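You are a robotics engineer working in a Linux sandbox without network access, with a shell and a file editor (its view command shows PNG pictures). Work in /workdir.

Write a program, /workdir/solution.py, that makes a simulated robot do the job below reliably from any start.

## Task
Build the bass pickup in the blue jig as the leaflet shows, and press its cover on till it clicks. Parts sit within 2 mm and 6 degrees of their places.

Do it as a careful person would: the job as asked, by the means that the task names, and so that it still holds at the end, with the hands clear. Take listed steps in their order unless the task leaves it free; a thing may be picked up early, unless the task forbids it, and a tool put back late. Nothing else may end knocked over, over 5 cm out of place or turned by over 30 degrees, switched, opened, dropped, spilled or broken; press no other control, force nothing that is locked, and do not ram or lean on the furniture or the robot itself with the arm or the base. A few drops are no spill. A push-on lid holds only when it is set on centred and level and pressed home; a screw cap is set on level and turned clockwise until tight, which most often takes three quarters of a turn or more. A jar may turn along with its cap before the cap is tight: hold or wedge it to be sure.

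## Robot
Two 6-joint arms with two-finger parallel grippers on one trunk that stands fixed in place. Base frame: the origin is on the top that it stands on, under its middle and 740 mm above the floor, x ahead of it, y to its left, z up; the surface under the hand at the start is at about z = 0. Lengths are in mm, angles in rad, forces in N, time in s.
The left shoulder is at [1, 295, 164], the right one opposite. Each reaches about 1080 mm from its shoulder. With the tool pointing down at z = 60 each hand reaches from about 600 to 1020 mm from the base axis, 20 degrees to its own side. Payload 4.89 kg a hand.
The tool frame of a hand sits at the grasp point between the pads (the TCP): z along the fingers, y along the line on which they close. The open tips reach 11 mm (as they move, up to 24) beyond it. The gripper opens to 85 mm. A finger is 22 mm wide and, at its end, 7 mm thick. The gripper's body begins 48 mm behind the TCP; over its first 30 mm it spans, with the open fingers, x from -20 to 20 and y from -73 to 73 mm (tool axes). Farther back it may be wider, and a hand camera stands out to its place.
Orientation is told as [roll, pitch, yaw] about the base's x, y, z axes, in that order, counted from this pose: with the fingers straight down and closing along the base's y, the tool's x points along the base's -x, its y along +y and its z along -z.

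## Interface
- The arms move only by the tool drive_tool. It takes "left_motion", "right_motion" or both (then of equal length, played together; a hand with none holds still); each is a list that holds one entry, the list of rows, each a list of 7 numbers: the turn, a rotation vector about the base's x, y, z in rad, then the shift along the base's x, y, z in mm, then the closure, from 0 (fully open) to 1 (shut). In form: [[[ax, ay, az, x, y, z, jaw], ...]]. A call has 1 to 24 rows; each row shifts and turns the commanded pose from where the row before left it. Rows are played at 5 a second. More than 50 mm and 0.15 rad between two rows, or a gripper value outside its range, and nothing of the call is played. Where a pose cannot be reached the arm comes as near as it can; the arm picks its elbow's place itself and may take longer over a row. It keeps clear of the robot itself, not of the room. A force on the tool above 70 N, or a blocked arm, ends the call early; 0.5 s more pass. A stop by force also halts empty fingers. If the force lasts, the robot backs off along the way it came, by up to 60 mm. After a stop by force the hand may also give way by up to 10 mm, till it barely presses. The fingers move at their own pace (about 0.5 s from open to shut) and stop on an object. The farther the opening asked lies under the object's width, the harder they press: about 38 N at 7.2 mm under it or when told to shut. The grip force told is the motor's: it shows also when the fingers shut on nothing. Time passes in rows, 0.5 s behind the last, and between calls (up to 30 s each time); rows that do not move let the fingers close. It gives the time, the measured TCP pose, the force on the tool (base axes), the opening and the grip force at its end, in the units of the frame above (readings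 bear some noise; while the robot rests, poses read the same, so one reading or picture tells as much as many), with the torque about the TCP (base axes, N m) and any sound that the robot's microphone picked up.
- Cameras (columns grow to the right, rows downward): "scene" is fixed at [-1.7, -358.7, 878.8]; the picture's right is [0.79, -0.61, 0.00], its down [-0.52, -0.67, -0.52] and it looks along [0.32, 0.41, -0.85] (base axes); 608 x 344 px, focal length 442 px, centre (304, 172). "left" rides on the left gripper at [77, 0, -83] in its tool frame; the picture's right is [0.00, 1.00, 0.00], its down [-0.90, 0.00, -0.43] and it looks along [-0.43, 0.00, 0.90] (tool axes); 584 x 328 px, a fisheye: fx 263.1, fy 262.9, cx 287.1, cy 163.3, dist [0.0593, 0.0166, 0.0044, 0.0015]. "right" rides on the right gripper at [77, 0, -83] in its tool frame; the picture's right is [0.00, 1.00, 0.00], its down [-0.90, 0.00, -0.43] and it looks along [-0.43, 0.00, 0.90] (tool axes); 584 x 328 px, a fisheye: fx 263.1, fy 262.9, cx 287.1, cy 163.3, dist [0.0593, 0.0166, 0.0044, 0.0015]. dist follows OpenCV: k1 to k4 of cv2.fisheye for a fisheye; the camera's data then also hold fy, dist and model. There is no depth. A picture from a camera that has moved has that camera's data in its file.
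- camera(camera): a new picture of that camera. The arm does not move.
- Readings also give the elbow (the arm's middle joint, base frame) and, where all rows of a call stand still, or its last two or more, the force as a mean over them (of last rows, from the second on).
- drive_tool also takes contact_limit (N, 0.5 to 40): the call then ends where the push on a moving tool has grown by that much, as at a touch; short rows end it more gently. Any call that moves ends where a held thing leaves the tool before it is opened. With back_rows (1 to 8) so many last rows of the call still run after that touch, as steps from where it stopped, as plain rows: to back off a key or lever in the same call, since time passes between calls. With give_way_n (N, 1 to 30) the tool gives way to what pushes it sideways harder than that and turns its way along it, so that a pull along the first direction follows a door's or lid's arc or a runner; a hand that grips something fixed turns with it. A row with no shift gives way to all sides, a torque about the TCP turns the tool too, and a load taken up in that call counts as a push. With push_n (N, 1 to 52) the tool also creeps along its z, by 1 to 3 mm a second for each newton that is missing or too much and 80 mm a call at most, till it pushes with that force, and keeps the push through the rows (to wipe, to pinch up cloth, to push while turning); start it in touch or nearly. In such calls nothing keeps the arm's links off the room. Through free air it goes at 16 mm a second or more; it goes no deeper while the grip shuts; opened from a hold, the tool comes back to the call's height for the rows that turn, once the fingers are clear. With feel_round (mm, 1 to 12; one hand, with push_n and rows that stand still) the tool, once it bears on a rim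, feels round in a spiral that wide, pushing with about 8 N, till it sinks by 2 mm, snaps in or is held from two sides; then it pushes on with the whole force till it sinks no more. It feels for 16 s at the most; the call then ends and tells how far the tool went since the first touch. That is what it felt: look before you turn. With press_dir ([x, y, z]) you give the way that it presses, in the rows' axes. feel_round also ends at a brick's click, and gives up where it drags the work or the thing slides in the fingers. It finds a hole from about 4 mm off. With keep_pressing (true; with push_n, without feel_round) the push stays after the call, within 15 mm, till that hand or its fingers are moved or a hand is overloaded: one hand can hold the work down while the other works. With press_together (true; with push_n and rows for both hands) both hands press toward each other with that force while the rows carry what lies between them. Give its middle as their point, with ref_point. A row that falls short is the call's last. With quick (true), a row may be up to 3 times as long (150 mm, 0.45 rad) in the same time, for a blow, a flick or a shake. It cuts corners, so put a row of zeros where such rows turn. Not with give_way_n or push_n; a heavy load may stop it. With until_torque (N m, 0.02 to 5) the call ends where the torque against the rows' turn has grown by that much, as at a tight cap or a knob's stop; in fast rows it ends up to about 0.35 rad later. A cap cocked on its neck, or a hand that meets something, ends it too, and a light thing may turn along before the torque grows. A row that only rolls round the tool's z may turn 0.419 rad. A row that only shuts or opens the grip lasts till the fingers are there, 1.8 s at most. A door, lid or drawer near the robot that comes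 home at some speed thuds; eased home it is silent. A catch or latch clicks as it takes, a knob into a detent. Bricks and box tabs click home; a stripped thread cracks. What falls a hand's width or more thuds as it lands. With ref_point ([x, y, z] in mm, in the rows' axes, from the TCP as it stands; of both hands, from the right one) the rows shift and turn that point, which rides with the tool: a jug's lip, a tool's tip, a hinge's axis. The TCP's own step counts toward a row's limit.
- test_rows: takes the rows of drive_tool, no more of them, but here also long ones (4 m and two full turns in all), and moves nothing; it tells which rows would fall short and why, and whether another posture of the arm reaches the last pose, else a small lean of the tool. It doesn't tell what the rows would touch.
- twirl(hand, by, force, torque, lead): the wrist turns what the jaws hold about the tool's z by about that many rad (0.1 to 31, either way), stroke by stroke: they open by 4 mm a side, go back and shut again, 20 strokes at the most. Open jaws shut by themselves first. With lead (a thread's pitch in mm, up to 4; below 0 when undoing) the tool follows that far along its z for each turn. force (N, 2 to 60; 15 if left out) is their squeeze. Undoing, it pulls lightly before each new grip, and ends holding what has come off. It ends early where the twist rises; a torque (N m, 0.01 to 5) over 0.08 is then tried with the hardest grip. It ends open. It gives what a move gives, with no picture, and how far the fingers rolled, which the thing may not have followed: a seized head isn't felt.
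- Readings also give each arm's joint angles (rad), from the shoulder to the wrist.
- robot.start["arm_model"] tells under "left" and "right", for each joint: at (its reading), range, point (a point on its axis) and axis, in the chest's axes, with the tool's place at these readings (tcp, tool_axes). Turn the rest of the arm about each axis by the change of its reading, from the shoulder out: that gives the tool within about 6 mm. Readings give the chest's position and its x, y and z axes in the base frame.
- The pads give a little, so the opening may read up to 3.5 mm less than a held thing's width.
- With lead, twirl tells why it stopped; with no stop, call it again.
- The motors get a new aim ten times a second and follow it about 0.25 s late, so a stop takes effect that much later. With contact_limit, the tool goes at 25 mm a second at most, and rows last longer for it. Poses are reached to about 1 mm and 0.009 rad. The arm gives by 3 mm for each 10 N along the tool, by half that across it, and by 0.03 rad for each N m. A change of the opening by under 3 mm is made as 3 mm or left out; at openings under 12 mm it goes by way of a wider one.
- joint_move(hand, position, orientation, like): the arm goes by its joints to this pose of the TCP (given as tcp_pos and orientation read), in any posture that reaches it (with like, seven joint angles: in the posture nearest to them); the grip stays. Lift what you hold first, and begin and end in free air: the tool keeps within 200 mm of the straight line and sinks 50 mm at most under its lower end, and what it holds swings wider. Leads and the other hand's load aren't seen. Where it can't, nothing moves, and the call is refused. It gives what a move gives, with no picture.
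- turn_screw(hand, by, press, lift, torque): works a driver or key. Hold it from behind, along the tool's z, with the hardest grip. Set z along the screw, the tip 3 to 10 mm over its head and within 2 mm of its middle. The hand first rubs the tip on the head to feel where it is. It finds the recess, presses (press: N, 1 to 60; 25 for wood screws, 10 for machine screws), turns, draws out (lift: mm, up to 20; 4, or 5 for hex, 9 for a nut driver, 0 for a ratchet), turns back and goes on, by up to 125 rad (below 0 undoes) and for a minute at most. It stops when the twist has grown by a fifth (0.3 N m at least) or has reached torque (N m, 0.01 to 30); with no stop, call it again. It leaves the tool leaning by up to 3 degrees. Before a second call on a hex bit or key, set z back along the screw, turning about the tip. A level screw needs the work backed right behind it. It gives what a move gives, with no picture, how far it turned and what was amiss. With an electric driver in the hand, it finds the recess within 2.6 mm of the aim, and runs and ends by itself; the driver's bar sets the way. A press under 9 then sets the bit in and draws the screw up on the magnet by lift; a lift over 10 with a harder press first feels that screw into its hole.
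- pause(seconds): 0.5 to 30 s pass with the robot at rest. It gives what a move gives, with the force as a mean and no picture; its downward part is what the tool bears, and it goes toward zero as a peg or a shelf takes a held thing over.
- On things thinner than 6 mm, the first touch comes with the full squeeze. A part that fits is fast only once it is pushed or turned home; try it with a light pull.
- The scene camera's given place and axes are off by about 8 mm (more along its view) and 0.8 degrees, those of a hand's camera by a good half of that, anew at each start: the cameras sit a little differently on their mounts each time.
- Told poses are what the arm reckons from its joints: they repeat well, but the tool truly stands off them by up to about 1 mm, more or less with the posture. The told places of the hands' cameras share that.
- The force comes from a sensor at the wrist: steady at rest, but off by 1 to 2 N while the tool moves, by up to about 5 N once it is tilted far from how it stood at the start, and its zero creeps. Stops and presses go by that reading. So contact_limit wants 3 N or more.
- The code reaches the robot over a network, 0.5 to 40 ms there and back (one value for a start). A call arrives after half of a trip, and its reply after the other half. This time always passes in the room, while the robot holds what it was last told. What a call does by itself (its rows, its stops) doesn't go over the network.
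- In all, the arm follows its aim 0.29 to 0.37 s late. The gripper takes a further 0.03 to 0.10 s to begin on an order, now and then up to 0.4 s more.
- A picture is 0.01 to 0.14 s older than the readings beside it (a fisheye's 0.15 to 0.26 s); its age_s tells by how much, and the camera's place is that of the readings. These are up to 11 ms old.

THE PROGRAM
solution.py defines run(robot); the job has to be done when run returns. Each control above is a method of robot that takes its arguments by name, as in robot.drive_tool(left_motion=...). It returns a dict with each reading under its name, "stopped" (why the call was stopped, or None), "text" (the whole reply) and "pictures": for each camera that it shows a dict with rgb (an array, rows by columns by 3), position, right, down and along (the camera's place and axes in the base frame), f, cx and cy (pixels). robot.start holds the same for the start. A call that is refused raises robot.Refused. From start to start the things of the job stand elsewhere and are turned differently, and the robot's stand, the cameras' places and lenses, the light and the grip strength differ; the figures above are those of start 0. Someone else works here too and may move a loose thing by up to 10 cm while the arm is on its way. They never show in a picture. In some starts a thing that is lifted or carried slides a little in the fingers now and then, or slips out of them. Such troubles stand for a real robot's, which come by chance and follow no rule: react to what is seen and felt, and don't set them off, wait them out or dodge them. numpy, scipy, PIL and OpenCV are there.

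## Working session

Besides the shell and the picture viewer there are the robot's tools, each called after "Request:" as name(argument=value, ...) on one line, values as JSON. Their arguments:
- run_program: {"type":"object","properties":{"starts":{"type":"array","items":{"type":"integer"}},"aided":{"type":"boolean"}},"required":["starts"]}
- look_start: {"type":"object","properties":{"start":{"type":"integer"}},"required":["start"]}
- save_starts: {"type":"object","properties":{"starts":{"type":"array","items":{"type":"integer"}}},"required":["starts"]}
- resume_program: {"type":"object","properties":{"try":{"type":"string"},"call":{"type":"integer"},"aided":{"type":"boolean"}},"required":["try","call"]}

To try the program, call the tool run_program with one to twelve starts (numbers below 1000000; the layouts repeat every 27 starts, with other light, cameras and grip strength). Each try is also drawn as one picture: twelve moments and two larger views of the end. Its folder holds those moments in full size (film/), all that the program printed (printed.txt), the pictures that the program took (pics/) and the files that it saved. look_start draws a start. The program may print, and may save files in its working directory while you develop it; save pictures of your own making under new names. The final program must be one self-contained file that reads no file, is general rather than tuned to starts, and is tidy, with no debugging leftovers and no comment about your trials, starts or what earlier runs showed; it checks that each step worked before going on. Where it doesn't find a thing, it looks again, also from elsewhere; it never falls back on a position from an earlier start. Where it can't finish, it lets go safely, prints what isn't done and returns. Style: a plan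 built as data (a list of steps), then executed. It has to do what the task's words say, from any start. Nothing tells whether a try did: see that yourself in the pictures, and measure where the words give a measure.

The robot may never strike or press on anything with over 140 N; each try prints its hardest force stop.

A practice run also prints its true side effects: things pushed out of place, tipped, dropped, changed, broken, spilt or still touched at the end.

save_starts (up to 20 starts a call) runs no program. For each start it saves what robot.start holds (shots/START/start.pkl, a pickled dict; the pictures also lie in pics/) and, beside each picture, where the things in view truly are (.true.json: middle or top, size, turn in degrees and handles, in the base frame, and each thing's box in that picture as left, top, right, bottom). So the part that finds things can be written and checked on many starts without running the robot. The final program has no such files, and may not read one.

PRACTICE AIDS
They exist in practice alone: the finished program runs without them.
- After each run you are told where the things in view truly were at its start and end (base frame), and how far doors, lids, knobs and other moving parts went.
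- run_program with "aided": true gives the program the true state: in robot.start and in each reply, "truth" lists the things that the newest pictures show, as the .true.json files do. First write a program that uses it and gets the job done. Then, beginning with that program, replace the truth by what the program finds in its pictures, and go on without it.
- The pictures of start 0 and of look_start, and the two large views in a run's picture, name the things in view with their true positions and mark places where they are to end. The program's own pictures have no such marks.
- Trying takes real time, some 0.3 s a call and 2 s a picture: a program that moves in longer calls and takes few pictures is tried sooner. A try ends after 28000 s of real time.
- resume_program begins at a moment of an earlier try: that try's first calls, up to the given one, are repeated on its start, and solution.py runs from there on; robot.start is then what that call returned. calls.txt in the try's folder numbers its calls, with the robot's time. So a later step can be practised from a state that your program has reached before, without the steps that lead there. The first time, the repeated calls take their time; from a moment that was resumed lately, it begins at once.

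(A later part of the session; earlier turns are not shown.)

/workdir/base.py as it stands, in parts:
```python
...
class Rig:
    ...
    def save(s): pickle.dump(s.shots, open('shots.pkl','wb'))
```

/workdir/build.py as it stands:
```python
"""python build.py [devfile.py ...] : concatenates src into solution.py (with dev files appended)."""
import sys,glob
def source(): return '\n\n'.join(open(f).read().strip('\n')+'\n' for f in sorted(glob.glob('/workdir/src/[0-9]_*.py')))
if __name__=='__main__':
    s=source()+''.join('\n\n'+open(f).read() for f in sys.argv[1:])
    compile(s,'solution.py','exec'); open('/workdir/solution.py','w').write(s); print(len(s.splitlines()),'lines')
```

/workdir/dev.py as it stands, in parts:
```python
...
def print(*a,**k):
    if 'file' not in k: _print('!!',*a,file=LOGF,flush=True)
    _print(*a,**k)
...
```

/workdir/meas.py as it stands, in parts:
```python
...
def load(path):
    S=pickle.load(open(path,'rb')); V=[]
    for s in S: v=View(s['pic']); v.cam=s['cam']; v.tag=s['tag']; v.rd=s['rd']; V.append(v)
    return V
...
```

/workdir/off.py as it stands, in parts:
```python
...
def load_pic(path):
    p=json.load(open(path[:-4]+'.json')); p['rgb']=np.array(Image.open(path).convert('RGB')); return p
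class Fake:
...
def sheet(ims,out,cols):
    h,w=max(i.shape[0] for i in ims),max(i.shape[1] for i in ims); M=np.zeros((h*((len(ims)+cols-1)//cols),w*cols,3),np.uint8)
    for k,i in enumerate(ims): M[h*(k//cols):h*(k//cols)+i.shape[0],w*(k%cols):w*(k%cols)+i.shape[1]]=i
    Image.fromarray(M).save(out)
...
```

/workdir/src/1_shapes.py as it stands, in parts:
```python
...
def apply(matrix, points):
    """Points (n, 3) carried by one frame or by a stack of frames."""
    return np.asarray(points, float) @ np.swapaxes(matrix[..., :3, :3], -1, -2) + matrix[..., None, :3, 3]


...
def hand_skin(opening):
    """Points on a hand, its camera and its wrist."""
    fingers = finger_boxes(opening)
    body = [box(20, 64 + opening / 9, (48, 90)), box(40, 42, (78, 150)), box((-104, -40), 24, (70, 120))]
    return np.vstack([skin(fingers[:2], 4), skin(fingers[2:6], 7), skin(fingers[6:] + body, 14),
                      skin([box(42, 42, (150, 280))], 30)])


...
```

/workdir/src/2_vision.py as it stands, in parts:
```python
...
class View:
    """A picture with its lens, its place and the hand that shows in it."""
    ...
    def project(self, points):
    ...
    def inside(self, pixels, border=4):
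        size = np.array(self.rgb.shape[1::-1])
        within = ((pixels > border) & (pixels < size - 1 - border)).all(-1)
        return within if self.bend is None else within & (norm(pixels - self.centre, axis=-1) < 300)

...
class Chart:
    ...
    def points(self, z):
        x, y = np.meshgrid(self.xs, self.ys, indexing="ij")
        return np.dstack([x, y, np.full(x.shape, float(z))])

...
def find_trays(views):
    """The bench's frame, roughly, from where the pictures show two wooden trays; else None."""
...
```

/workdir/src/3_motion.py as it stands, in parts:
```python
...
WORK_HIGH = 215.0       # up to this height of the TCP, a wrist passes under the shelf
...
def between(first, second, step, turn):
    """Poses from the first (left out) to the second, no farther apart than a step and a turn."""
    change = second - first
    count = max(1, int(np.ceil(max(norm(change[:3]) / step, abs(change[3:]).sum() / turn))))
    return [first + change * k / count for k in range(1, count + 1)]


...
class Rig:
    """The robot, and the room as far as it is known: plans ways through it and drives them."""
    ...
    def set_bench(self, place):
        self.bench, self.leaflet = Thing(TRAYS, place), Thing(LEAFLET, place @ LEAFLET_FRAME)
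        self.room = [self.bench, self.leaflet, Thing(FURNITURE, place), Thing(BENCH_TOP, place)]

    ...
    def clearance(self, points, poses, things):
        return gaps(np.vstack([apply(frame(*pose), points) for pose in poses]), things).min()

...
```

```bash
cd /workdir && python summ.py runs/019 && grep -v '^   #' runs/019_start114/log.txt | cut -c1-220
```

```text
019_start113 last step 17 END calls 918 cpu 146 MB 356 | 0DROP 
      [baseplate: the baseplate slipped out of the fingers] 
       seek baseplate missing 0 tumbled [322.98 135.51  -0.12   0.33   0.17 174.81] 1.0 0search(m0) 0sd 3DROP 
      [far magnet: the magnet slipped out of the fingers] 3tamp[-2.18] 
       seek magnet missing 0  [311.83  65.94  34.87  -0.02  -0.07 166.05] 0.76 3search(m0) 
      [far magnet: the magnet is no longer where it was] 
       seek magnet missing 0  [311.67  66.15  34.74  -0.49   1.05 165.82] 0.68 3search(m0) 3sd 
      [far magnet: the magnet is no longer where it was] 
       seek magnet missing 0  [338.62 145.14  -1.68  -0.09  -0.12  -0.48] 0.8 3search(m0) 7feel 8DROP 
      [far pole piece 2: the pole piece slipped out of the fingers] 8search(m0) 9feel 12DROP 
      [near pole piece 1: the pole piece slipped out of the fingers] 12tamp[-4.09] 12search(m0) 12g1.02 12x 
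      [near pole piece 1: the pole piece did not go in] 12sd 
      [near pole piece 5: the pole piece is no longer where it was] 16search(m0) 
      [near pole piece 5: the pole piece is no longer where it was] 16search(m0) 16feel 16look? 17DROP 
      [cover: the cover slipped out of the fingers] 
       seek cover missing 0 tumbled [321.12 -32.4    8.96  18.45   0.07 174.53] 0.82 17search(m0) 
       review cover missing 0 poles missing 0 
      [Stopped: there is no cover that a hand can take] 
      [Not done: cover]
019_start114 last step 1 END calls 137 cpu 63 MB 408 | 1DROP 
      [far spacer: the spacer slipped out of the fingers] 1tamp[-3.17] 
       seek spacer missing 0  [246.15 223.4   -0.46  -0.09  -0.02 168.8 ] 0.87 1search(m0) 
       review spacer missing 0 poles missing 0 
      [Stopped: there is no spacer that a hand can take] 
      [Not done: far spacer, near spacer, far magnet, near magnet, far coil, near coil, far pole piece 1, far pole piece 2, far pole piece 3, far pole piece 4, far pole piece 5, near pole piece 1, near pole piece 2, near pole piece 3, near pole piece 4, near pole piece 5, cover]
DROP {2: 1.9, 6: 5.7, 1: 3.7, 10: 3.6, 12: 1.1}
 inspect True [318.35 -66.32  17.5    0.     0.     0.  ]
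 inspect True [318.17  66.68   9.5    0.     0.     0.  ]
 inspect True [343.35 -60.15  17.5    0.     0.     0.  ]
mount [ -3.35  -2.07 -10.04  -0.13   0.02   0.04]
   jig [250.33 156.66   0.01   0.     0.   169.38]
   cloth [0. 0. 0. 0. 0. 0.]
   baseplate [294.47 381.63  14.82   0.01  -0.11  91.19]
   spacer [225.64 380.14  15.13  -0.01   0.04  91.24]
   spacer [181.49 379.13  14.68   0.31  -0.03  91.24]
   coil [211.47 -61.12   8.08   0.66  -0.   105.62]
   coil [261.36 -47.51   7.56  -0.01   0.01 105.49]
   magnet [292.89 -19.49  23.6    7.61  -0.63 105.59]
   magnet [337.57  -6.39  21.54   0.55  -1.52 105.87]
   pole piece [ 176.32 -137.15    9.5     0.      0.      0.  ]
   pole piece [ 182.5  -194.47    9.5     0.      0.      0.  ]
   pole piece [ 117.32 -200.97    9.5     0.      0.      0.  ]
   pole piece [ 217.82 -183.65    9.5     0.      0.      0.  ]
   pole piece [ 104.   -157.32    9.5     0.      0.      0.  ]
   pole piece [ 292.5  -168.47    9.5     0.      0.      0.  ]
   pole piece [ 138.   -148.15    9.5     0.      0.      0.  ]
   pole piece [318.35 -66.32  17.5    0.     0.     0.  ]
   pole piece [318.17  66.68   9.5    0.     0.     0.  ]
   pole piece [343.35 -60.15  17.5    0.     0.     0.  ]
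== 0 baseplate after call 79 t=131.2 cpu=59
 grasp right at [294.47 381.63  14.82   0.01  -0.11  91.19] cost 1.3 [294.48 381.59  30.84   0.01  -0.11  91.19] 58.0 70.0 True
 confirm #82 baseplate True [294.81 381.91  14.89   0.01  -0.15  91.31] 0.9
 sight #91 grip [  0.42   0.19 -16.12   0.01  -0.15  -0.08] ag 1.0 jig [249.86 156.25   0.16   0.01   0.01 169.33] 0.81 off seat [  0.08 -84.29  26.72   0.17  -0.38   0.15]
 sight #94 grip [  0.37   0.16 -16.05   0.01  -0.12  -0.08] ag 0.97 jig [249.72 156.3    0.01  -0.     0.01 169.26] 0.81 off seat [ 0.92  0.62 12.49  0.39 -0.16  0.19]
 insert True (0, 0) err [ 0.05  0.11 -0.05] [-0.1  -0.01  0.14] lowest 0.0
 tamp True [-0.71]
 seat #107 True [ 0.25  0.22  0.    0.   -0.    0.09] 1.0
== 1 far spacer after call 107 t=172.2 cpu=59
 grasp right at [225.64 380.14  15.13  -0.01   0.04  91.24] cost 0.8 [225.64 380.16  41.36  -0.01   0.04  91.24] 24.0 36.0 True
 confirm #110 spacer True [225.74 379.84  15.06  -0.01   0.09  91.21] 0.9
 DROP at row 7
!! far spacer: the spacer slipped out of the fingers
 tamp False [-3.17]
 seek spacer missing 0  [246.15 223.4   -0.46  -0.09  -0.02 168.8 ] 0.87
 search spacer [247.69 143.68  70.56] missing 0 [array([246.15, 223.4 ,  -0.46,  -0.09,  -0.02, 168.8 ])]
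 grasp right at [246.15 223.4   -0.46  -0.09  -0.02 168.8 ] NONE
 grasp right at [181.49 379.13  14.68   0.31  -0.03  91.24] NONE
 review spacer missing 0 poles missing 0
 grasp right at [246.15 223.4   -0.46  -0.09  -0.02 168.8 ] NONE
 grasp right at [181.49 379.13  14.68   0.31  -0.03  91.24] NONE
!! Stopped: there is no spacer that a hand can take
!! Not done: far spacer, near spacer, far magnet, near magnet, far coil, near coil, far pole piece 1, far pole piece 2, far pole piece 3, far pole piece 4, far pole piece 5, near pole piece 1, near pole piece 2, near pol
END calls 137 cpu 63 MB 408
```

View /workdir/runs/019_start114/film.png

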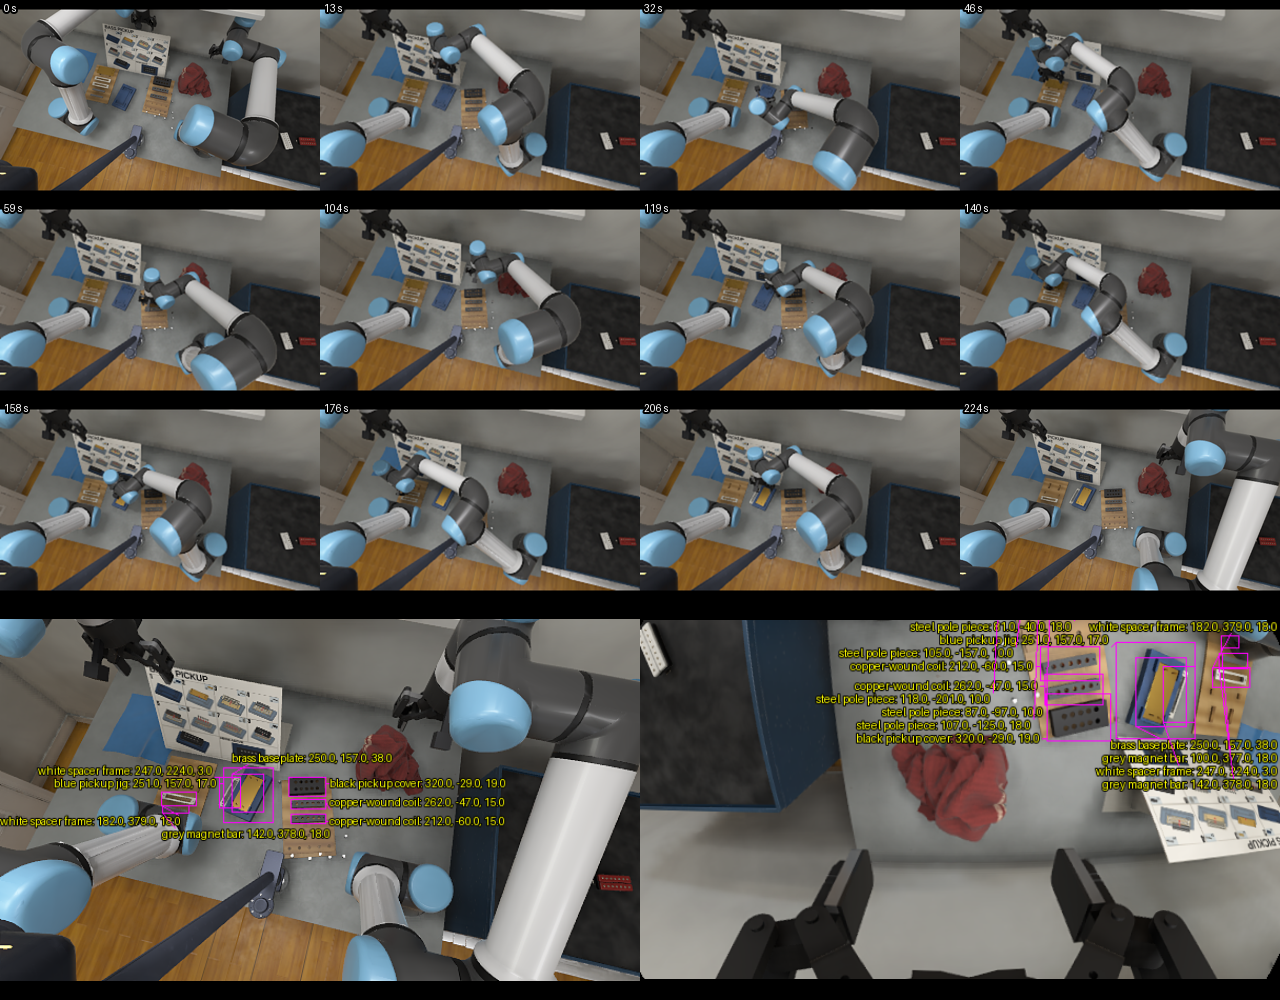

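```bash
cd /workdir && ls -la --time-style=full-iso runs/019_start11*/{film.png,log.txt,state00.pkl} runs/018_start*/{film.png,state00.pkl,state17.pkl} runs/016_start*/{film.png,state00.pkl} | awk '{print $7,$9}'; ls runs/019_start114/film runs/019_start114/pics | head -80; head -30 runs/019_start114/log.txt | cut -c1-200
```

```text
04:04:38.666772765 runs/016_start56/state00.pkl
00:00:00.000000000 runs/016_start57/film.png
00:00:00.000000000 runs/016_start58/film.png
04:04:34.014772569 runs/016_start58/state00.pkl
00:00:00.000000000 runs/016_start62/film.png
00:00:00.000000000 runs/016_start64/film.png
04:03:36.705957666 runs/016_start64/state00.pkl
00:00:00.000000000 runs/016_start65/film.png
00:00:00.000000000 runs/016_start68/film.png
04:03:57.526771030 runs/016_start68/state00.pkl
04:05:30.158774937 runs/016_start72/state00.pkl
00:00:00.000000000 runs/016_start74/film.png
04:04:45.579711819 runs/016_start74/state00.pkl
00:00:00.000000000 runs/016_start75/film.png
04:05:53.554775924 runs/016_start75/state00.pkl
00:00:00.000000000 runs/016_start77/film.png
04:06:35.370777687 runs/016_start77/state00.pkl
00:00:00.000000000 runs/016_start78/film.png
04:05:23.762774667 runs/016_start78/state00.pkl
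00:00:00.000000000 runs/018_start101/film.png
05:54:00.183049519 runs/018_start101/state00.pkl
06:24:09.814265761 runs/018_start101/state17.pkl
00:00:00.000000000 runs/018_start105/film.png
05:54:08.319049862 runs/018_start105/state00.pkl
00:00:00.000000000 runs/018_start91/film.png
05:53:57.051049387 runs/018_start91/state00.pkl
06:20:47.187117299 runs/018_start91/state17.pkl
00:00:00.000000000 runs/018_start99/film.png
05:54:34.967050986 runs/018_start99/state00.pkl
06:25:17.232159692 runs/018_start99/state17.pkl
00:00:00.000000000 runs/019_start113/film.png
07:27:48.067350387 runs/019_start113/log.txt
06:47:22.787184599 runs/019_start113/state00.pkl
00:00:00.000000000 runs/019_start114/film.png
06:49:55.159191026 runs/019_start114/log.txt
06:48:01.427186229 runs/019_start114/state00.pkl
runs/019_start114/film:
00_0s.png
01_13s.png
02_32s.png
03_46s.png
04_59s.png
05_104s.png
06_119s.png
07_140s.png
08_158s.png
09_176s.png
10_206s.png
11_224s.png

runs/019_start114/pics:
000_left.json
000_left.png
000_right.json
000_right.png
000_scene.json
000_scene.png
008_right.json
008_right.png
011_right.json
011_right.png
015_right.json
015_right.png
018_right.json
018_right.png
023_right.json
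023_right.png
028_right.json
028_right.png
031_right.json
031_right.png
035_right.json
035_right.png
038_right.json
038_right.png
042_right.json
042_right.png
045_right.json
045_right.png
048_right.json
048_right.png
052_right.json
052_right.png
055_right.json
055_right.png
058_right.json
058_right.png
062_right.json
062_right.png
065_right.json
065_right.png
069_right.json
069_right.png
072_right.json
072_right.png
076_right.json
076_right.png
079_right.json
079_right.png
083_right.json
083_right.png
087_right.json
087_right.png
091_right.json
091_right.png
094_right.json
094_right.png
098_right.json
098_right.png
109_right.json
109_right.png
112_right.json
112_right.png
127_right.json
127_right.png
131_right.json
DROP {2: 1.9, 6: 5.7, 1: 3.7, 10: 3.6, 12: 1.1}
   #1 l n16 d [-325.23  190.58  251.4 ]  -> [315.8 285.7 499.1] [ 0 -2 -2] F [-0.1  0.3  0. ] w 85.3  
   #2 r n12 d [-205.87   88.98  240.8 ]  -> [ 314.2 -284.9  499.6] [-3 -2  0] F [-0.6 -0.3 -0.2] w 85.3  
   #3 r n7 d [   0.      0.   -284.88]  -> [ 314.6 -284.4  215.5] [-3  2  0] F [ 0.1 -0.8  0. ] w 85.3  
   #5 r n11 d [ 24.02 429.47 -15.68]  -> [338.8 144.6 199.9] [ -2 251   4] F [ 0.4 -0.2  1. ] w 85.3  
   #8 r n4 d [-55.55  14.55 -74.56]  -> [283.5 158.9 125.5] [2 2 4] F [ 0.9 -0.7  0.1] w 85.3  
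   #11 r n13 d [ 16.01 -58.02 -26.74]  -> [300.3 101.3  99.2] [   2  499 -902] F [-0.3  0.4  0.8] w 85.3  
   #14 r n12 d [-60.31  17.58   3.2 ]  -> [239.9 119.2 101.7] [    3   101 -1902] F [-0.4 -1.4  0. ] w 85.3  
   #17 r n24 d [-24.22   3.39   2.08]  -> [216.5 121.3 104.1] [   4  270 1218] F [1.  0.  0.2] w 85.3  
   #18 r n21 d [-19.17   2.69   1.65]  -> [196.9 123.2 106. ] [   -2   397 -2600] F [-1.1 -1.2 -1.2] w 85.3  
   #21 r n23 d [103.37  92.64  -7.08]  -> [299.8 215.7  99.6] [ -2 506 899] F [ 1.1 -0.3  1.4] w 85.3  
   #24 r n13 d [-60.24 -17.04   3.06]  -> [239.6 199.1 102.4] [  -2   96 1902] F [ 0.1 -0.3  0.5] w 85.3  
   #27 r n17 d [ 49.57 150.25   5.53]  -> [289.3 349.7 108.6] [  2 251   2] F [ 0.4 -0.5  0.4] w 85.3  
   #30 r n5 d [96.21 10.1  39.03]  -> [385.1 359.3 148.2] [-2 -2  2] F [-0.3 -0.7 -0.1] w 85.3  
   #33 r n14 d [-40.19 -28.82  -3.11]  -> [345.4 330.8 144.5] [   -2    98 -1571] F [-0.3 -0.2  0.3] w 85.3  
   #36 r n10 d [  -0.11 -359.91  -26.71]  -> [345.7 -29.5 117.8] [   -2   248 -1571] F [-0.9 -0.5 -0.4] w 85.3  
   #39 r n6 d [-150.2    -9.86  -10.08]  -> [195.7 -39.5 108. ] [    2   250 -1571] F [-0.7 -0.8 -0.1] w 85.3  
   #42 r n14 d [13.77 -5.86 -0.11]  -> [208.3 -45.7 108. ] [  0 248   0] F [ 0.4 -0.3  0.4] w 85.3  
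   #45 r n5 d [ -31.87 -129.78    2.81]  -> [ 176.3 -174.7  111.3] [  2 497  -2] F [1.2 0.9 1.2] w 85.3  
   #48 r n4 d [52.28  9.92 -3.14]  -> [ 228.4 -165.   108. ] [  2 251   0] F [0.8 0.  0.6] w 85.3  
   #51 r n14 d [-43.79  94.     9.87]  -> [186.  -71.4 116.8] [  -2  255 1572] F [ 0.5 -0.7  0.6] w 85.3  
   #54 r n6 d [159.72  20.15  20.24]  -> [345.3 -51.3 137.7] [  -2  255 1571] F [0.3 0.2 0.4] w 85.3  
   #57 r n15 d [  3.96 -83.94   6.6 ]  -> [ 349.2 -136.   144.1] [ 5 99  3] F [0.2 0.1 0. ] w 85.3  
   #60 r n5 d [48.66 90.31 -6.93]  -> [397.8 -45.5 136.7] [0 0 2] F [-0.4 -0.3 -0.5] w 85.3  
   #63 r n9 d [-45.4  -23.23 -54.45]  -> [352.6 -69.4  82.7] [ -2 -99 -14] F [-0.5 -0.1  0.2] w 85.3  
   #66 r n8 d [-9.53 24.27 -0.03]  -> [343.3 -45.   82.8] [   0 -101  766] F [-0.2 -0.7 -0.2] w 85.3  
 inspect True [318.35 -66.32  17.5    0.     0.     0.  ]
   #69 r n10 d [  9.16 109.89  -8.06]  -> [352.   64.6  74.4] [  2 -99 -18] F [-0.1 -0.9 -0.2] w 85.3  
   #72 r n22 d [-57.06  24.99   0.06]  -> [294.6  88.8  75. ] [   0 -103 2341] F [-0.1 -0.3 -0.3] w 85.3  
 inspect True [318.17  66.68   9.5    0.     0.     0.  ]
```

```bash
cd /workdir && python - <<'EOF'
from PIL import Image
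import glob
d='runs/019_start114'
fs=sorted(glob.glob(d+'/film/*.png'))[:6]
ims=[Image.open(f).convert('RGB') for f in fs]
print(ims[0].size)
w,h=ims[0].size
M=Image.new('RGB',(w*2,h*3))
for k,i in enumerate(ims): M.paste(i,(w*(k%2),h*(k//2)))
M.save('v/a.png')
fs=sorted(glob.glob(d+'/pics/*.png'))[3:23]
ims=[Image.open(f).convert('RGB').resize((438,246)) for f in fs]
M=Image.new('RGB',(438*4,246*5))
for k,i in enumerate(ims): M.paste(i,(438*(k%4),246*(k//4)))
M.save('v/b.png')
EOF
```

```text
(640, 400)
```

View /workdir/v/a.png

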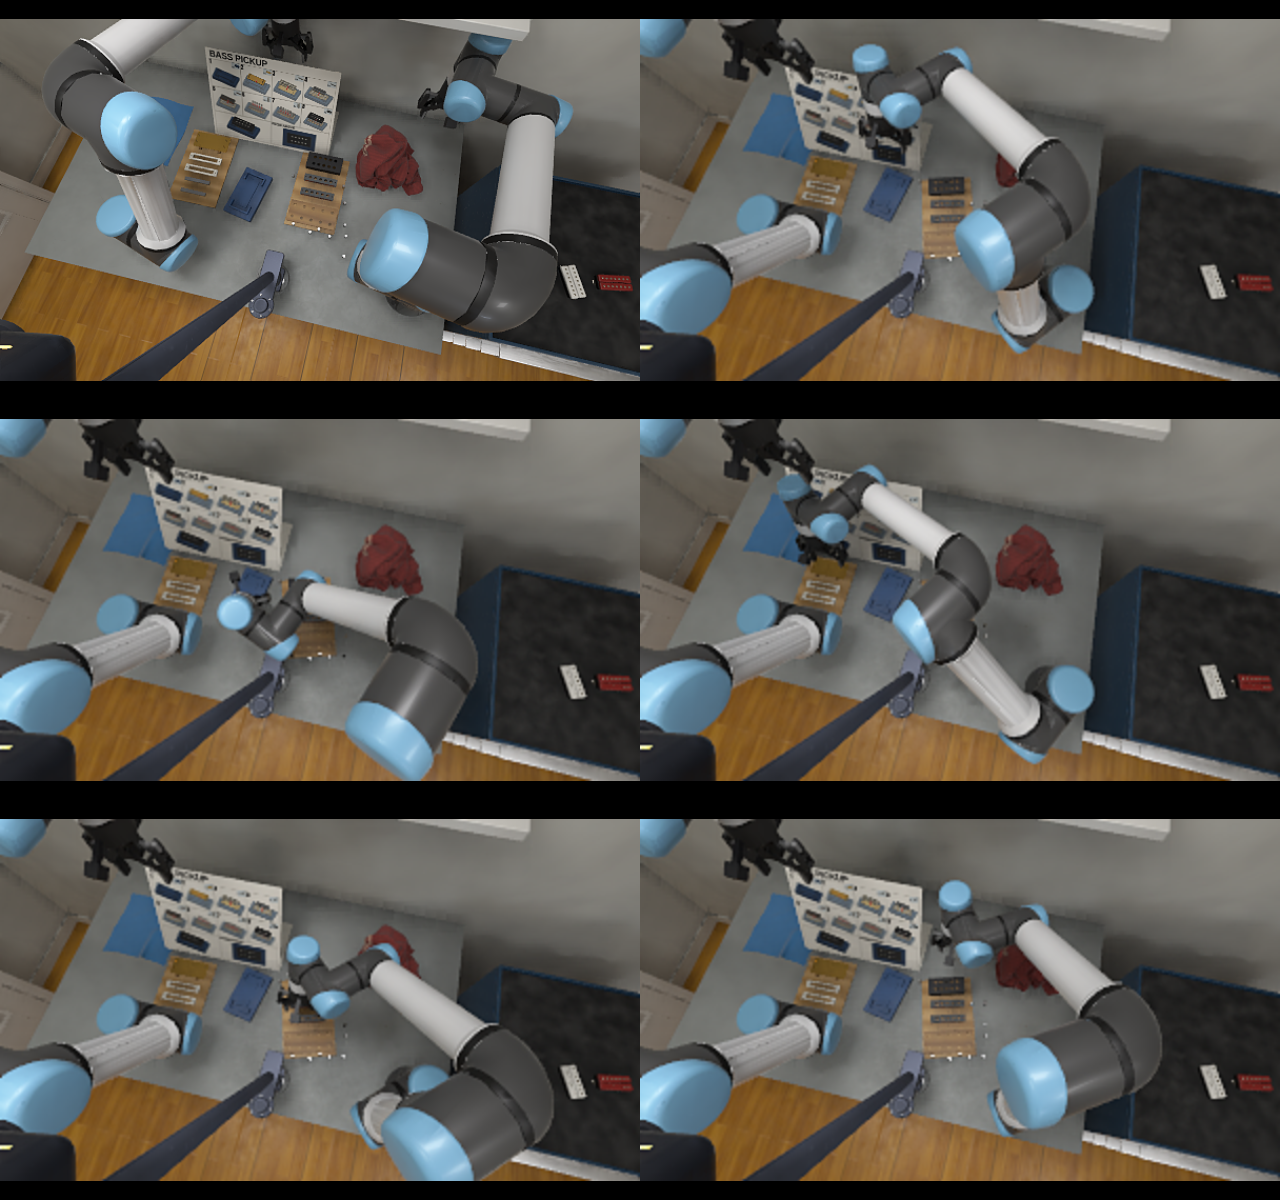

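View /workdir/v/b.png

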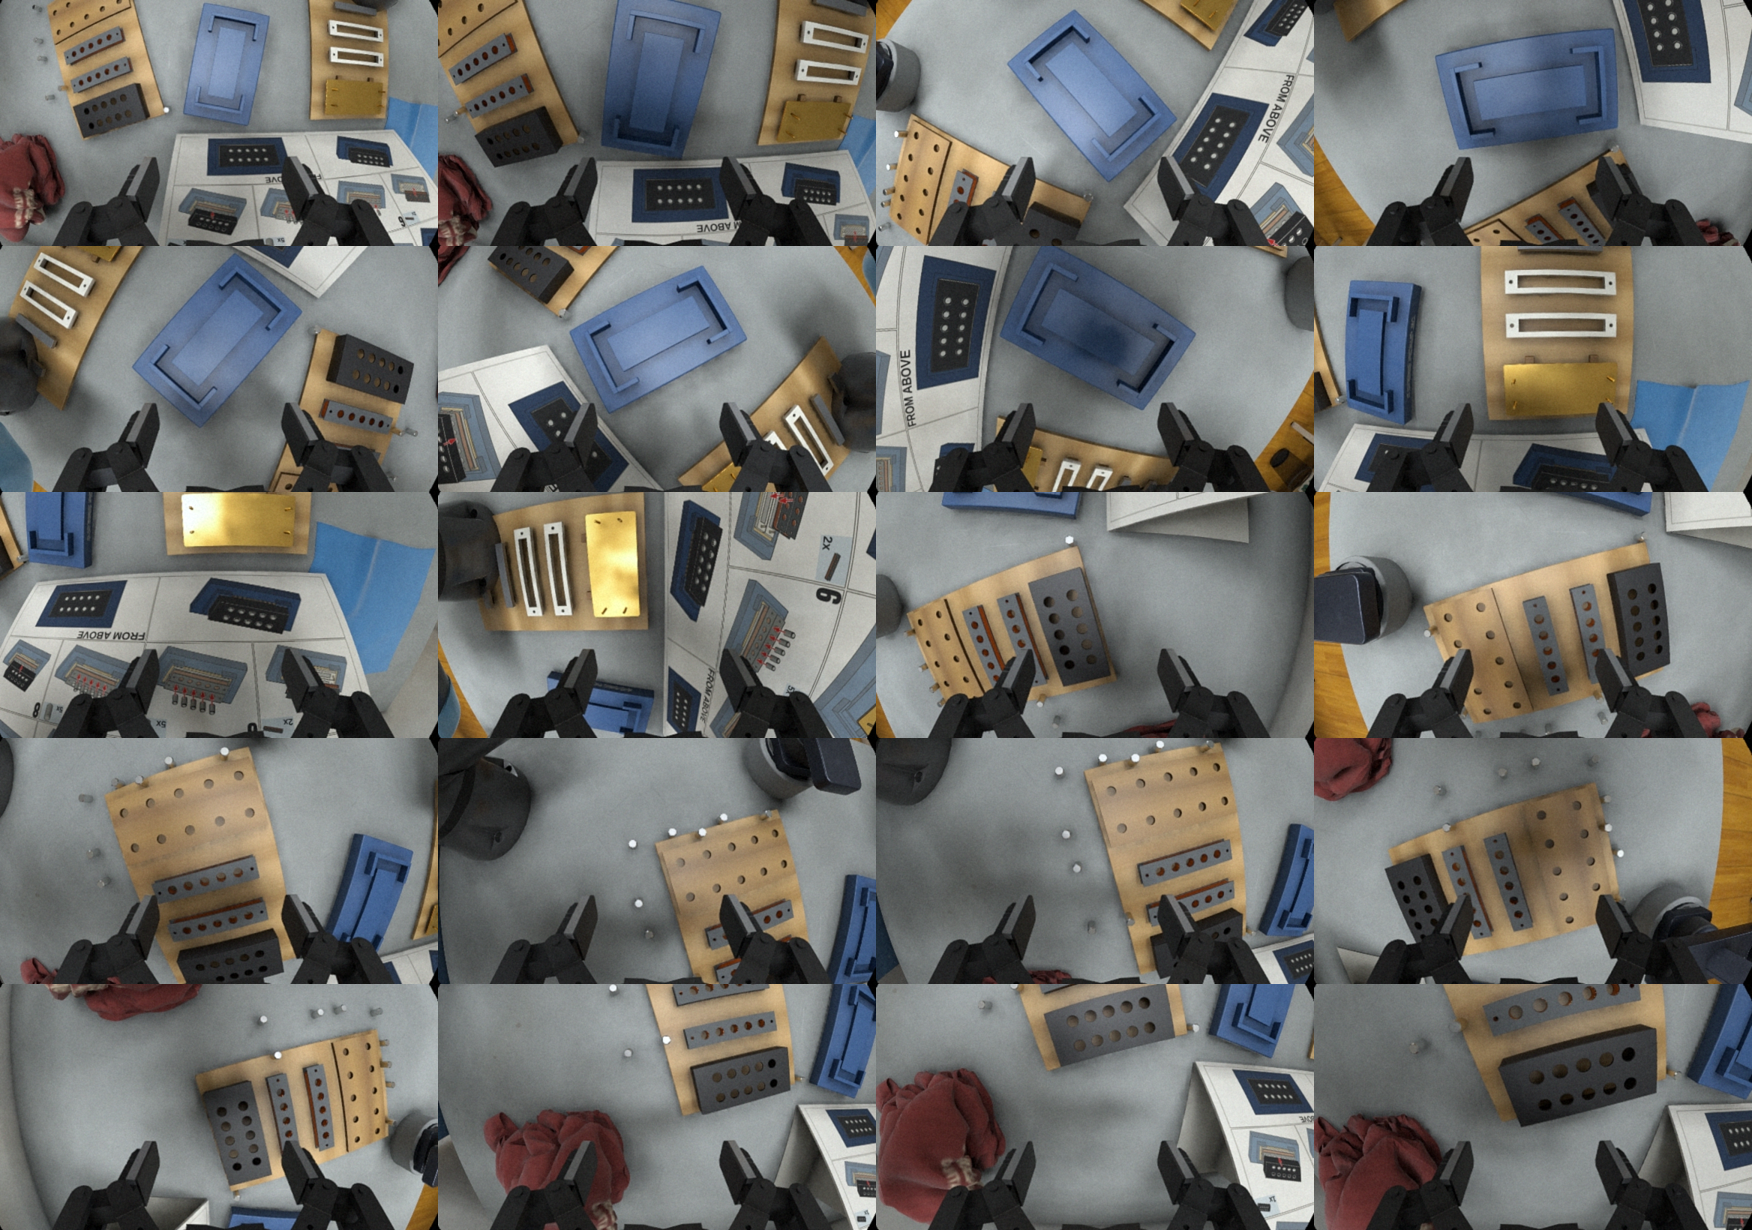

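```bash
cd /workdir && ls shots | sort -n | tr '\n' ' ' && cat > t58.py <<'EOF'
from off import *
import os
for s in sorted(map(int,os.listdir('shots'))):
    st=pickle.load(open(f'shots/{s}/start.pkl','rb')); rig=Rig(Fake(st)); p=st['pictures']
    b=find_trays([View(p['scene'])]+[View(p[n],a) for n,a in rig.arms.items()]); rig.set_bench(b)
    out=f'{s:3d} L{s%27:2d} bench {b[:2,3]}'
    for n in('left','right'):
        a=rig.arms[n]; base=a.points[0]; goal=np.array([base[0]+255,base[1]-135*np.sign(base[1]),500,0,0,0]); near=np.r_[goal[:2],max(a.aim[2],WORK_HIGH),goal[3:]]
        poses=[a.aim]+between(a.aim,near,10,.2)+between(near,goal,10,.2)
        out+=f' | {n[0]} {a.aim[:3].round()} rel x {a.aim[0]-b[0,3]:.0f} yaw {a.aim[5]:.2f} clr leaflet {rig.clearance(hand_skin(85.),poses,[rig.leaflet]):.0f}'
    print(out)
EOF
python t58.py; for d in runs/01[4-9]_start*; do echo $d $(grep -m2 -E '^   #[12] ' $d/log.txt | cut -c1-50); done
```

```text
0 1 2 3 4 5 6 7 8 9 10 11 12 13 14 15 16 17 18 19 20 21 22 23 24 25 26   0 L 0 bench [320. 140.] | l [368. 126. 350.] rel x 48 yaw -0.01 clr leaflet 30 | r [ 424. -213.  300.] rel x 104 yaw 0.00 clr leaflet 30
  1 L 1 bench [360.  85.] | l [386.  40. 317.] rel x 26 yaw -0.00 clr leaflet 30 | r [ 560. -381.  276.] rel x 200 yaw 0.00 clr leaflet 30
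  2 L 2 bench [315. 135.] | l [372. 112. 340.] rel x 57 yaw 0.00 clr leaflet 30 | r [ 362. -141.  315.] rel x 46 yaw 0.00 clr leaflet 30
  3 L 3 bench [355.  80.] | l [526. 196. 252.] rel x 171 yaw 0.00 clr leaflet 30 | r [ 411. -238.  315.] rel x 56 yaw 0.00 clr leaflet 30
  4 L 4 bench [350. -65.] | l [384. -59. 339.] rel x 34 yaw 0.00 clr leaflet 30 | r [ 515. -590.  260.] rel x 165 yaw 0.00 clr leaflet 30
  5 L 5 bench [360.  90.] | l [474.  15. 298.] rel x 114 yaw -0.00 clr leaflet 30 | r [ 580. -537.  331.] rel x 220 yaw 0.00 clr leaflet 30
  6 L 6 bench [305. 140.] | l [470.  68. 290.] rel x 165 yaw 0.00 clr leaflet 30 | r [ 392. -269.  339.] rel x 87 yaw -0.00 clr leaflet 30
  7 L 7 bench [ 375. -160.] | l [475.  -2. 274.] rel x 100 yaw 0.00 clr leaflet 30 | r [ 388. -459.  347.] rel x 14 yaw 0.00 clr leaflet 30
  8 L 8 bench [ 360. -105.] | l [474. -34. 267.] rel x 114 yaw 0.00 clr leaflet 30 | r [ 302. -775.  337.] rel x -58 yaw 0.00 clr leaflet 30
  9 L 9 bench [355.  55.] | l [551. 105. 270.] rel x 196 yaw 0.00 clr leaflet 30 | r [ 397. -260.  352.] rel x 42 yaw 0.00 clr leaflet 30
 10 L10 bench [310. 135.] | l [367. 127. 337.] rel x 57 yaw 0.00 clr leaflet 30 | r [ 418. -226.  316.] rel x 108 yaw 0.00 clr leaflet 30
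 11 L11 bench [365.  95.] | l [557.  66. 285.] rel x 192 yaw 0.00 clr leaflet 30 | r [ 486. -279.  276.] rel x 121 yaw 0.00 clr leaflet 30
 12 L12 bench [365.  95.] | l [543. 140. 285.] rel x 178 yaw -0.00 clr leaflet 30 | r [ 465. -388.  333.] rel x 100 yaw 0.00 clr leaflet 30
 13 L13 bench [370. 110.] | l [386.  39. 325.] rel x 16 yaw 0.00 clr leaflet 30 | r [ 653. -443.  282.] rel x 283 yaw -0.00 clr leaflet 30
 14 L14 bench [315. 155.] | l [518. 215. 269.] rel x 203 yaw -0.00 clr leaflet 30 | r [ 518. -214.  282.] rel x 203 yaw 0.00 clr leaflet 30
 15 L15 bench [310. 135.] | l [345. 180. 334.] rel x 35 yaw -0.00 clr leaflet 30 | r [ 510. -232.  282.] rel x 200 yaw 0.00 clr leaflet 30
 16 L16 bench [295. 135.] | l [383.  61. 351.] rel x 88 yaw 0.00 clr leaflet 30 | r [ 390. -270.  353.] rel x 95 yaw 0.00 clr leaflet 30
 17 L17 bench [310. 135.] | l [376.  97. 300.] rel x 66 yaw 0.00 clr leaflet 30 | r [ 394. -264.  337.] rel x 84 yaw 0.00 clr leaflet 30
 18 L18 bench [320. 135.] | l [524. 201. 266.] rel x 204 yaw 0.00 clr leaflet 30 | r [ 352. -164.  335.] rel x 32 yaw 0.00 clr leaflet 30
 19 L19 bench [310. 135.] | l [367. 127. 340.] rel x 57 yaw 0.00 clr leaflet 30 | r [ 410. -240.  310.] rel x 100 yaw 0.00 clr leaflet 30
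 20 L20 bench [375.  80.] | l [387.  36. 308.] rel x 12 yaw 0.00 clr leaflet 30 | r [ 404. -248.  317.] rel x 30 yaw 0.00 clr leaflet 30
 21 L21 bench [370. 100.] | l [545. 132. 290.] rel x 175 yaw 0.00 clr leaflet 30 | r [ 641. -426.  280.] rel x 271 yaw 0.00 clr leaflet 30
 22 L22 bench [360.  75.] | l [469.  74. 323.] rel x 109 yaw 0.00 clr leaflet 30 | r [ 478. -383.  258.] rel x 118 yaw 0.00 clr leaflet 30
 23 L23 bench [300. 135.] | l [387.  39. 306.] rel x 87 yaw 0.00 clr leaflet 30 | r [ 383. -282.  318.] rel x 83 yaw 0.00 clr leaflet 30
 24 L24 bench [315. 115.] | l [524. 201. 290.] rel x 210 yaw 0.00 clr leaflet 30 | r [ 471. -305.  254.] rel x 156 yaw 0.00 clr leaflet 30
 25 L25 bench [315. 140.] | l [346. 176. 348.] rel x 32 yaw -0.00 clr leaflet 30 | r [ 534. -172.  287.] rel x 219 yaw 0.00 clr leaflet 30
 26 L26 bench [310. 135.] | l [381.  74. 301.] rel x 71 yaw 0.00 clr leaflet 30 | r [ 396. -263.  321.] rel x 86 yaw 0.00 clr leaflet 30
runs/014_start1 #1 l n12 d [-71.33 245.08 183.4 ] -> [314.7 28 #2 r n12 d [-244.77 95.88 223.8 ] -> [ 314.
runs/014_start12 #1 l n13 d [-227.83 144.98 214.9 ] -> [315.6 #2 r n10 d [-149.57 103.08 167.1 ] -> [ 315.
runs/014_start19 #1 l n9 d [-52.4 158. 159.9] -> [315.3 285.2 #2 r n9 d [-94.5 -44.9 190.5] -> [ 315. -285.
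runs/014_start7 #1 l n15 d [-160.3 286.6 226.2] -> [315.3 28 #2 r n10 d [-73.4 174.1 152.7] -> [ 314. -284
runs/015_start7
runs/016_start56 #1 l n9 d [-50.93 154.98 152.6 ] -> [314.5 285 #2 r n12 d [-206.77 -77.92 251.8 ] -> [ 314.
runs/016_start57 #1 l n14 d [-234. 170.5 249.5] -> [315. 28 #2 r n9 d [-87.3 -34. 190.1] -> [ 314.7 -285.
runs/016_start58 #1 l n16 d [-155.73 344.78 239.9 ] -> [314.2 #2 r n14 d [-198.17 299.78 202.9 ] -> [ 314.
runs/016_start62 #1 l n12 d [-72.9 301. 156.4] -> [314.8 285.3 #2 r n18 d [ 18.7 485.9 232.5] -> [ 314.3 -284
runs/016_start64 #1 l n14 d [-231.93 161.08 234.5 ] -> [314.8 #2 r n11 d [-192.87 -45.72 216.3 ] -> [ 314.
runs/016_start65 #1 l n12 d [-225.8 134.4 213.8] -> [314.9 28 #2 r n9 d [-132.1 53.8 164. ] -> [ 314.6 -2
runs/016_start68 #1 l n10 d [-57.93 177.58 167.3 ] -> [314.4 28 #2 r n11 d [-190.97 -42.42 214.3 ] -> [ 314.
runs/016_start72 #1 l n12 d [-204.6 71.8 226.7] -> [314. 28 #2 r n8 d [ -38.7 -123.8 167.2] -> [ 314.6 -2
runs/016_start74 #1 l n11 d [-69.4 230.4 177.4] -> [314.6 284.9 #2 r n9 d [-133.6 52.7 180. ] -> [ 314.3 -2
runs/016_start75 #1 l n11 d [-70.3 237.5 169.2] -> [315.3 285.1 #2 r n9 d [-151.6 26. 149.1] -> [ 314.6 -2
runs/016_start77 #1 l n13 d [-227. 140. 236.5] -> [314.6 28 #2 r n11 d [-179.5 57.9 208.8] -> [ 314.4 -
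runs/016_start78 #1 l n12 d [-211.8 92.2 223.3] -> [314.8 28 #2 r n7 d [-78.4 -19.5 146.1] -> [ 314.3 -285.
runs/017_start101 #1 l n12 d [-146.6 173.3 199.7] -> [314.6 28 #2 r n14 d [-297.8 142.7 207.9] -> [ 314.8 -
runs/017_start91 #1 l n9 d [-49.2 149.8 156.8] -> [314.5 285.1 #2 r n7 d [-77.5 -17.4 162.5] -> [ 314. -284.
runs/018_start101 #1 l n12 d [-146.6 173.3 199.7] -> [314.7 28 #2 r n14 d [-297.8 142.7 207.9] -> [ 314. -
runs/018_start105 #1 l n10 d [-56.43 172.48 161. ] -> [315. 28 #2 r n14 d [-303.77 105.88 203.4 ] -> [ 314.
runs/018_start91 #1 l n9 d [-49.2 149.8 156.8] -> [314.5 285.1 #2 r n7 d [-77.5 -17.4 162.5] -> [ 314. -284.
runs/018_start99 #1 l n9 d [-53.4 161.2 177.2] -> [313.8 285.2 #2 r n12 d [-216. -103.2 212.2] -> [ 314.2 -
runs/019_start113 #1 l n13 d [-158.4 249.9 197.8] -> [314.7 28 #2 r n10 d [-118. 71.5 191.6] -> [ 314. -
runs/019_start114 #1 l n16 d [-325.23 190.58 251.4 ] -> [315.8 #2 r n12 d [-205.87 88.98 240.8 ] -> [ 314.
```

```bash
cd /workdir && grep -l -i shelf *.py | head; cat > t59.py <<'EOF'
from off import *
ims=[]
for s in (0,1,4,5,7,13):
    st=pickle.load(open(f'shots/{s}/start.pkl','rb')); rig=Rig(Fake(st)); p=st['pictures']; v=View(p['scene'])
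    b=find_trays([v]+[View(p[n],a) for n,a in rig.arms.items()])
    im=v.rgb.astype(np.uint8).copy()
    for x,z,c in((140,545,(255,0,0)),(140,640,(0,255,0)),(385,0,(0,0,255))):
        for q in v.project(apply(b,[(x,y,z) for y in range(-1000,1000,25)])): cv2.circle(im,tuple(int(k) for k in q),1,c,-1)
    cv2.putText(im,f'{s} {np.round(v.eye-b[:3,3])}',(5,335),0,.5,(255,255,0)); ims.append(im)
sheet(ims,'v/a.png',2)
EOF
python t59.py
```

```text
sol_dev_keep.py
solution.py
```

View /workdir/v/a.png

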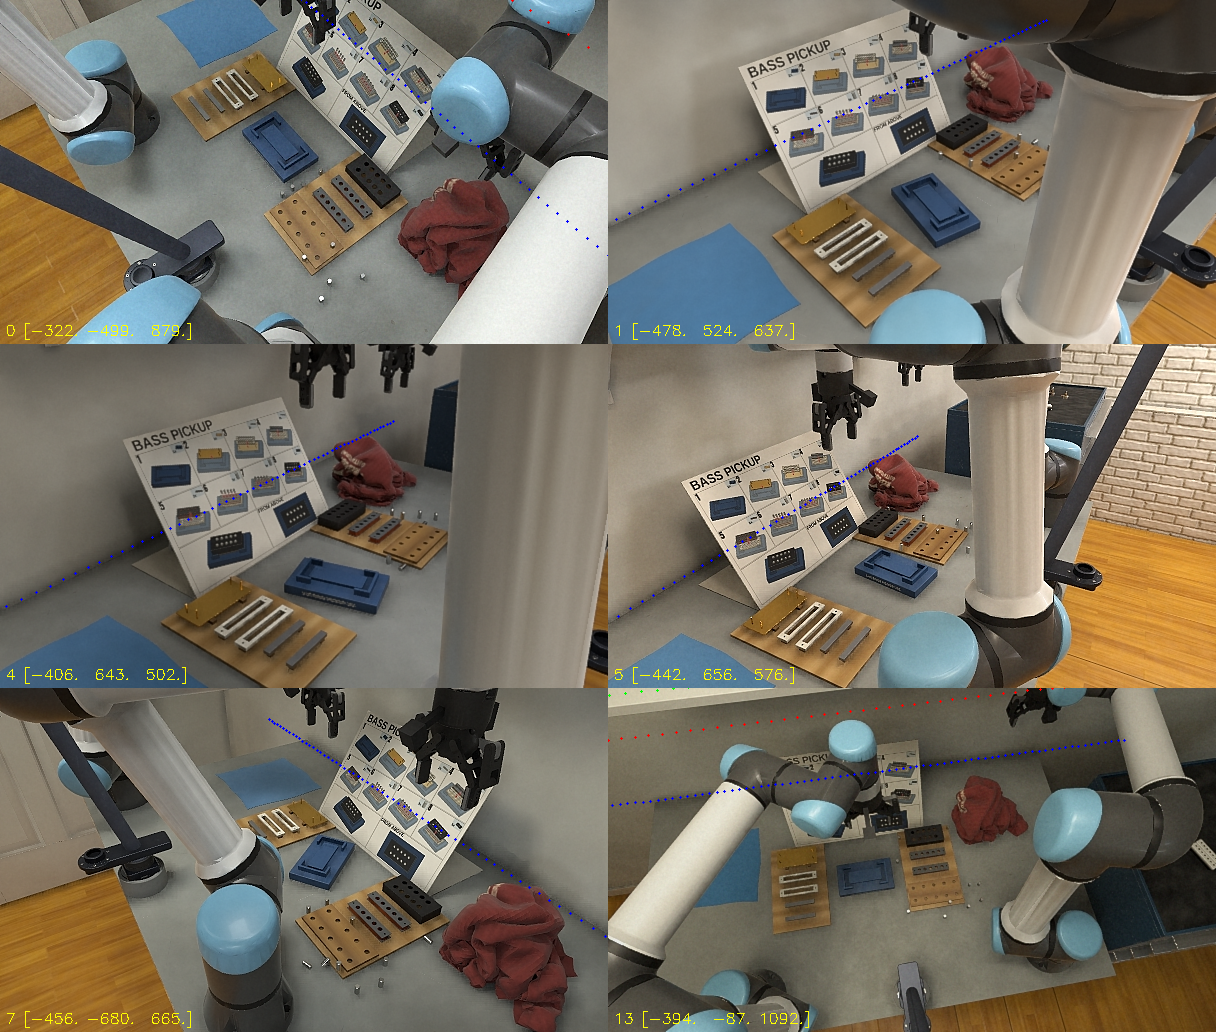

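```bash
cd /workdir && cat > t60.py <<'EOF'
from off import *
import os
L=[]
for d in sorted(glob.glob('shots/*'))+sorted(glob.glob('runs/01[4-9]*')):
    f=d+'/pics/000_scene.png'
    if not os.path.exists(f): continue
    v=View(load_pic(f))
    b=find_trays([v])
    if b is None: continue
    pts=apply(b,[(200,y,620) for y in range(-600,600,50)]); n=v.inside(v.project(pts)).sum()
    if n>3 and not any(norm(v.eye-o[1].eye)<1 for o in L): L.append((d,v,b)); print(d,np.round(v.eye-b[:3,3]),n)
pickle.dump([(d,v.__dict__,b) for d,v,b in L],open('/tmp/sh.pkl','wb'))
ims=[]
for d,v,b in L[:8]:
    im=v.rgb.astype(np.uint8).copy(); cv2.putText(im,f'{d} {np.round(v.eye-b[:3,3])}',(5,335),0,.5,(255,255,0)); ims.append(im)
sheet(ims,'v/a.png',2)
EOF
python t60.py
```

```text
runs/018_start105 [-458.  673. 1287.] 13
```

View /workdir/v/a.png

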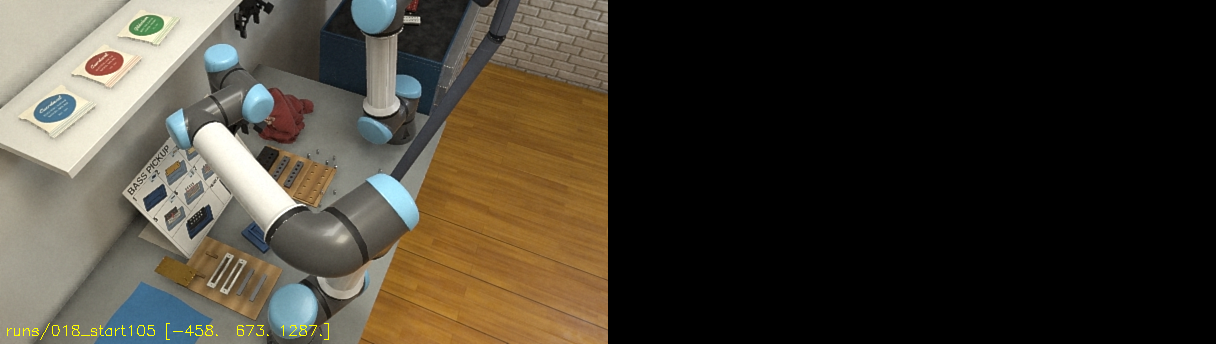

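```bash
cd /workdir && python - <<'EOF'
from PIL import Image
a=Image.open('runs/018_start105/pics/000_scene.png').crop((0,0,280,200)).resize((1120,800),Image.BICUBIC)
b=Image.open('shots/13/pics/000_scene.png').crop((0,0,280,50)).resize((1120,200),Image.BICUBIC)
c=Image.open('runs/019_start114/pics/000_scene.png').crop((300,0,580,50)).resize((1120,200),Image.BICUBIC)
M=Image.new('RGB',(1120,1200)); M.paste(a,(0,0)); M.paste(b,(0,800)); M.paste(c,(0,1000)); M.save('v/a.png')
EOF
```

```text
(no output)
```

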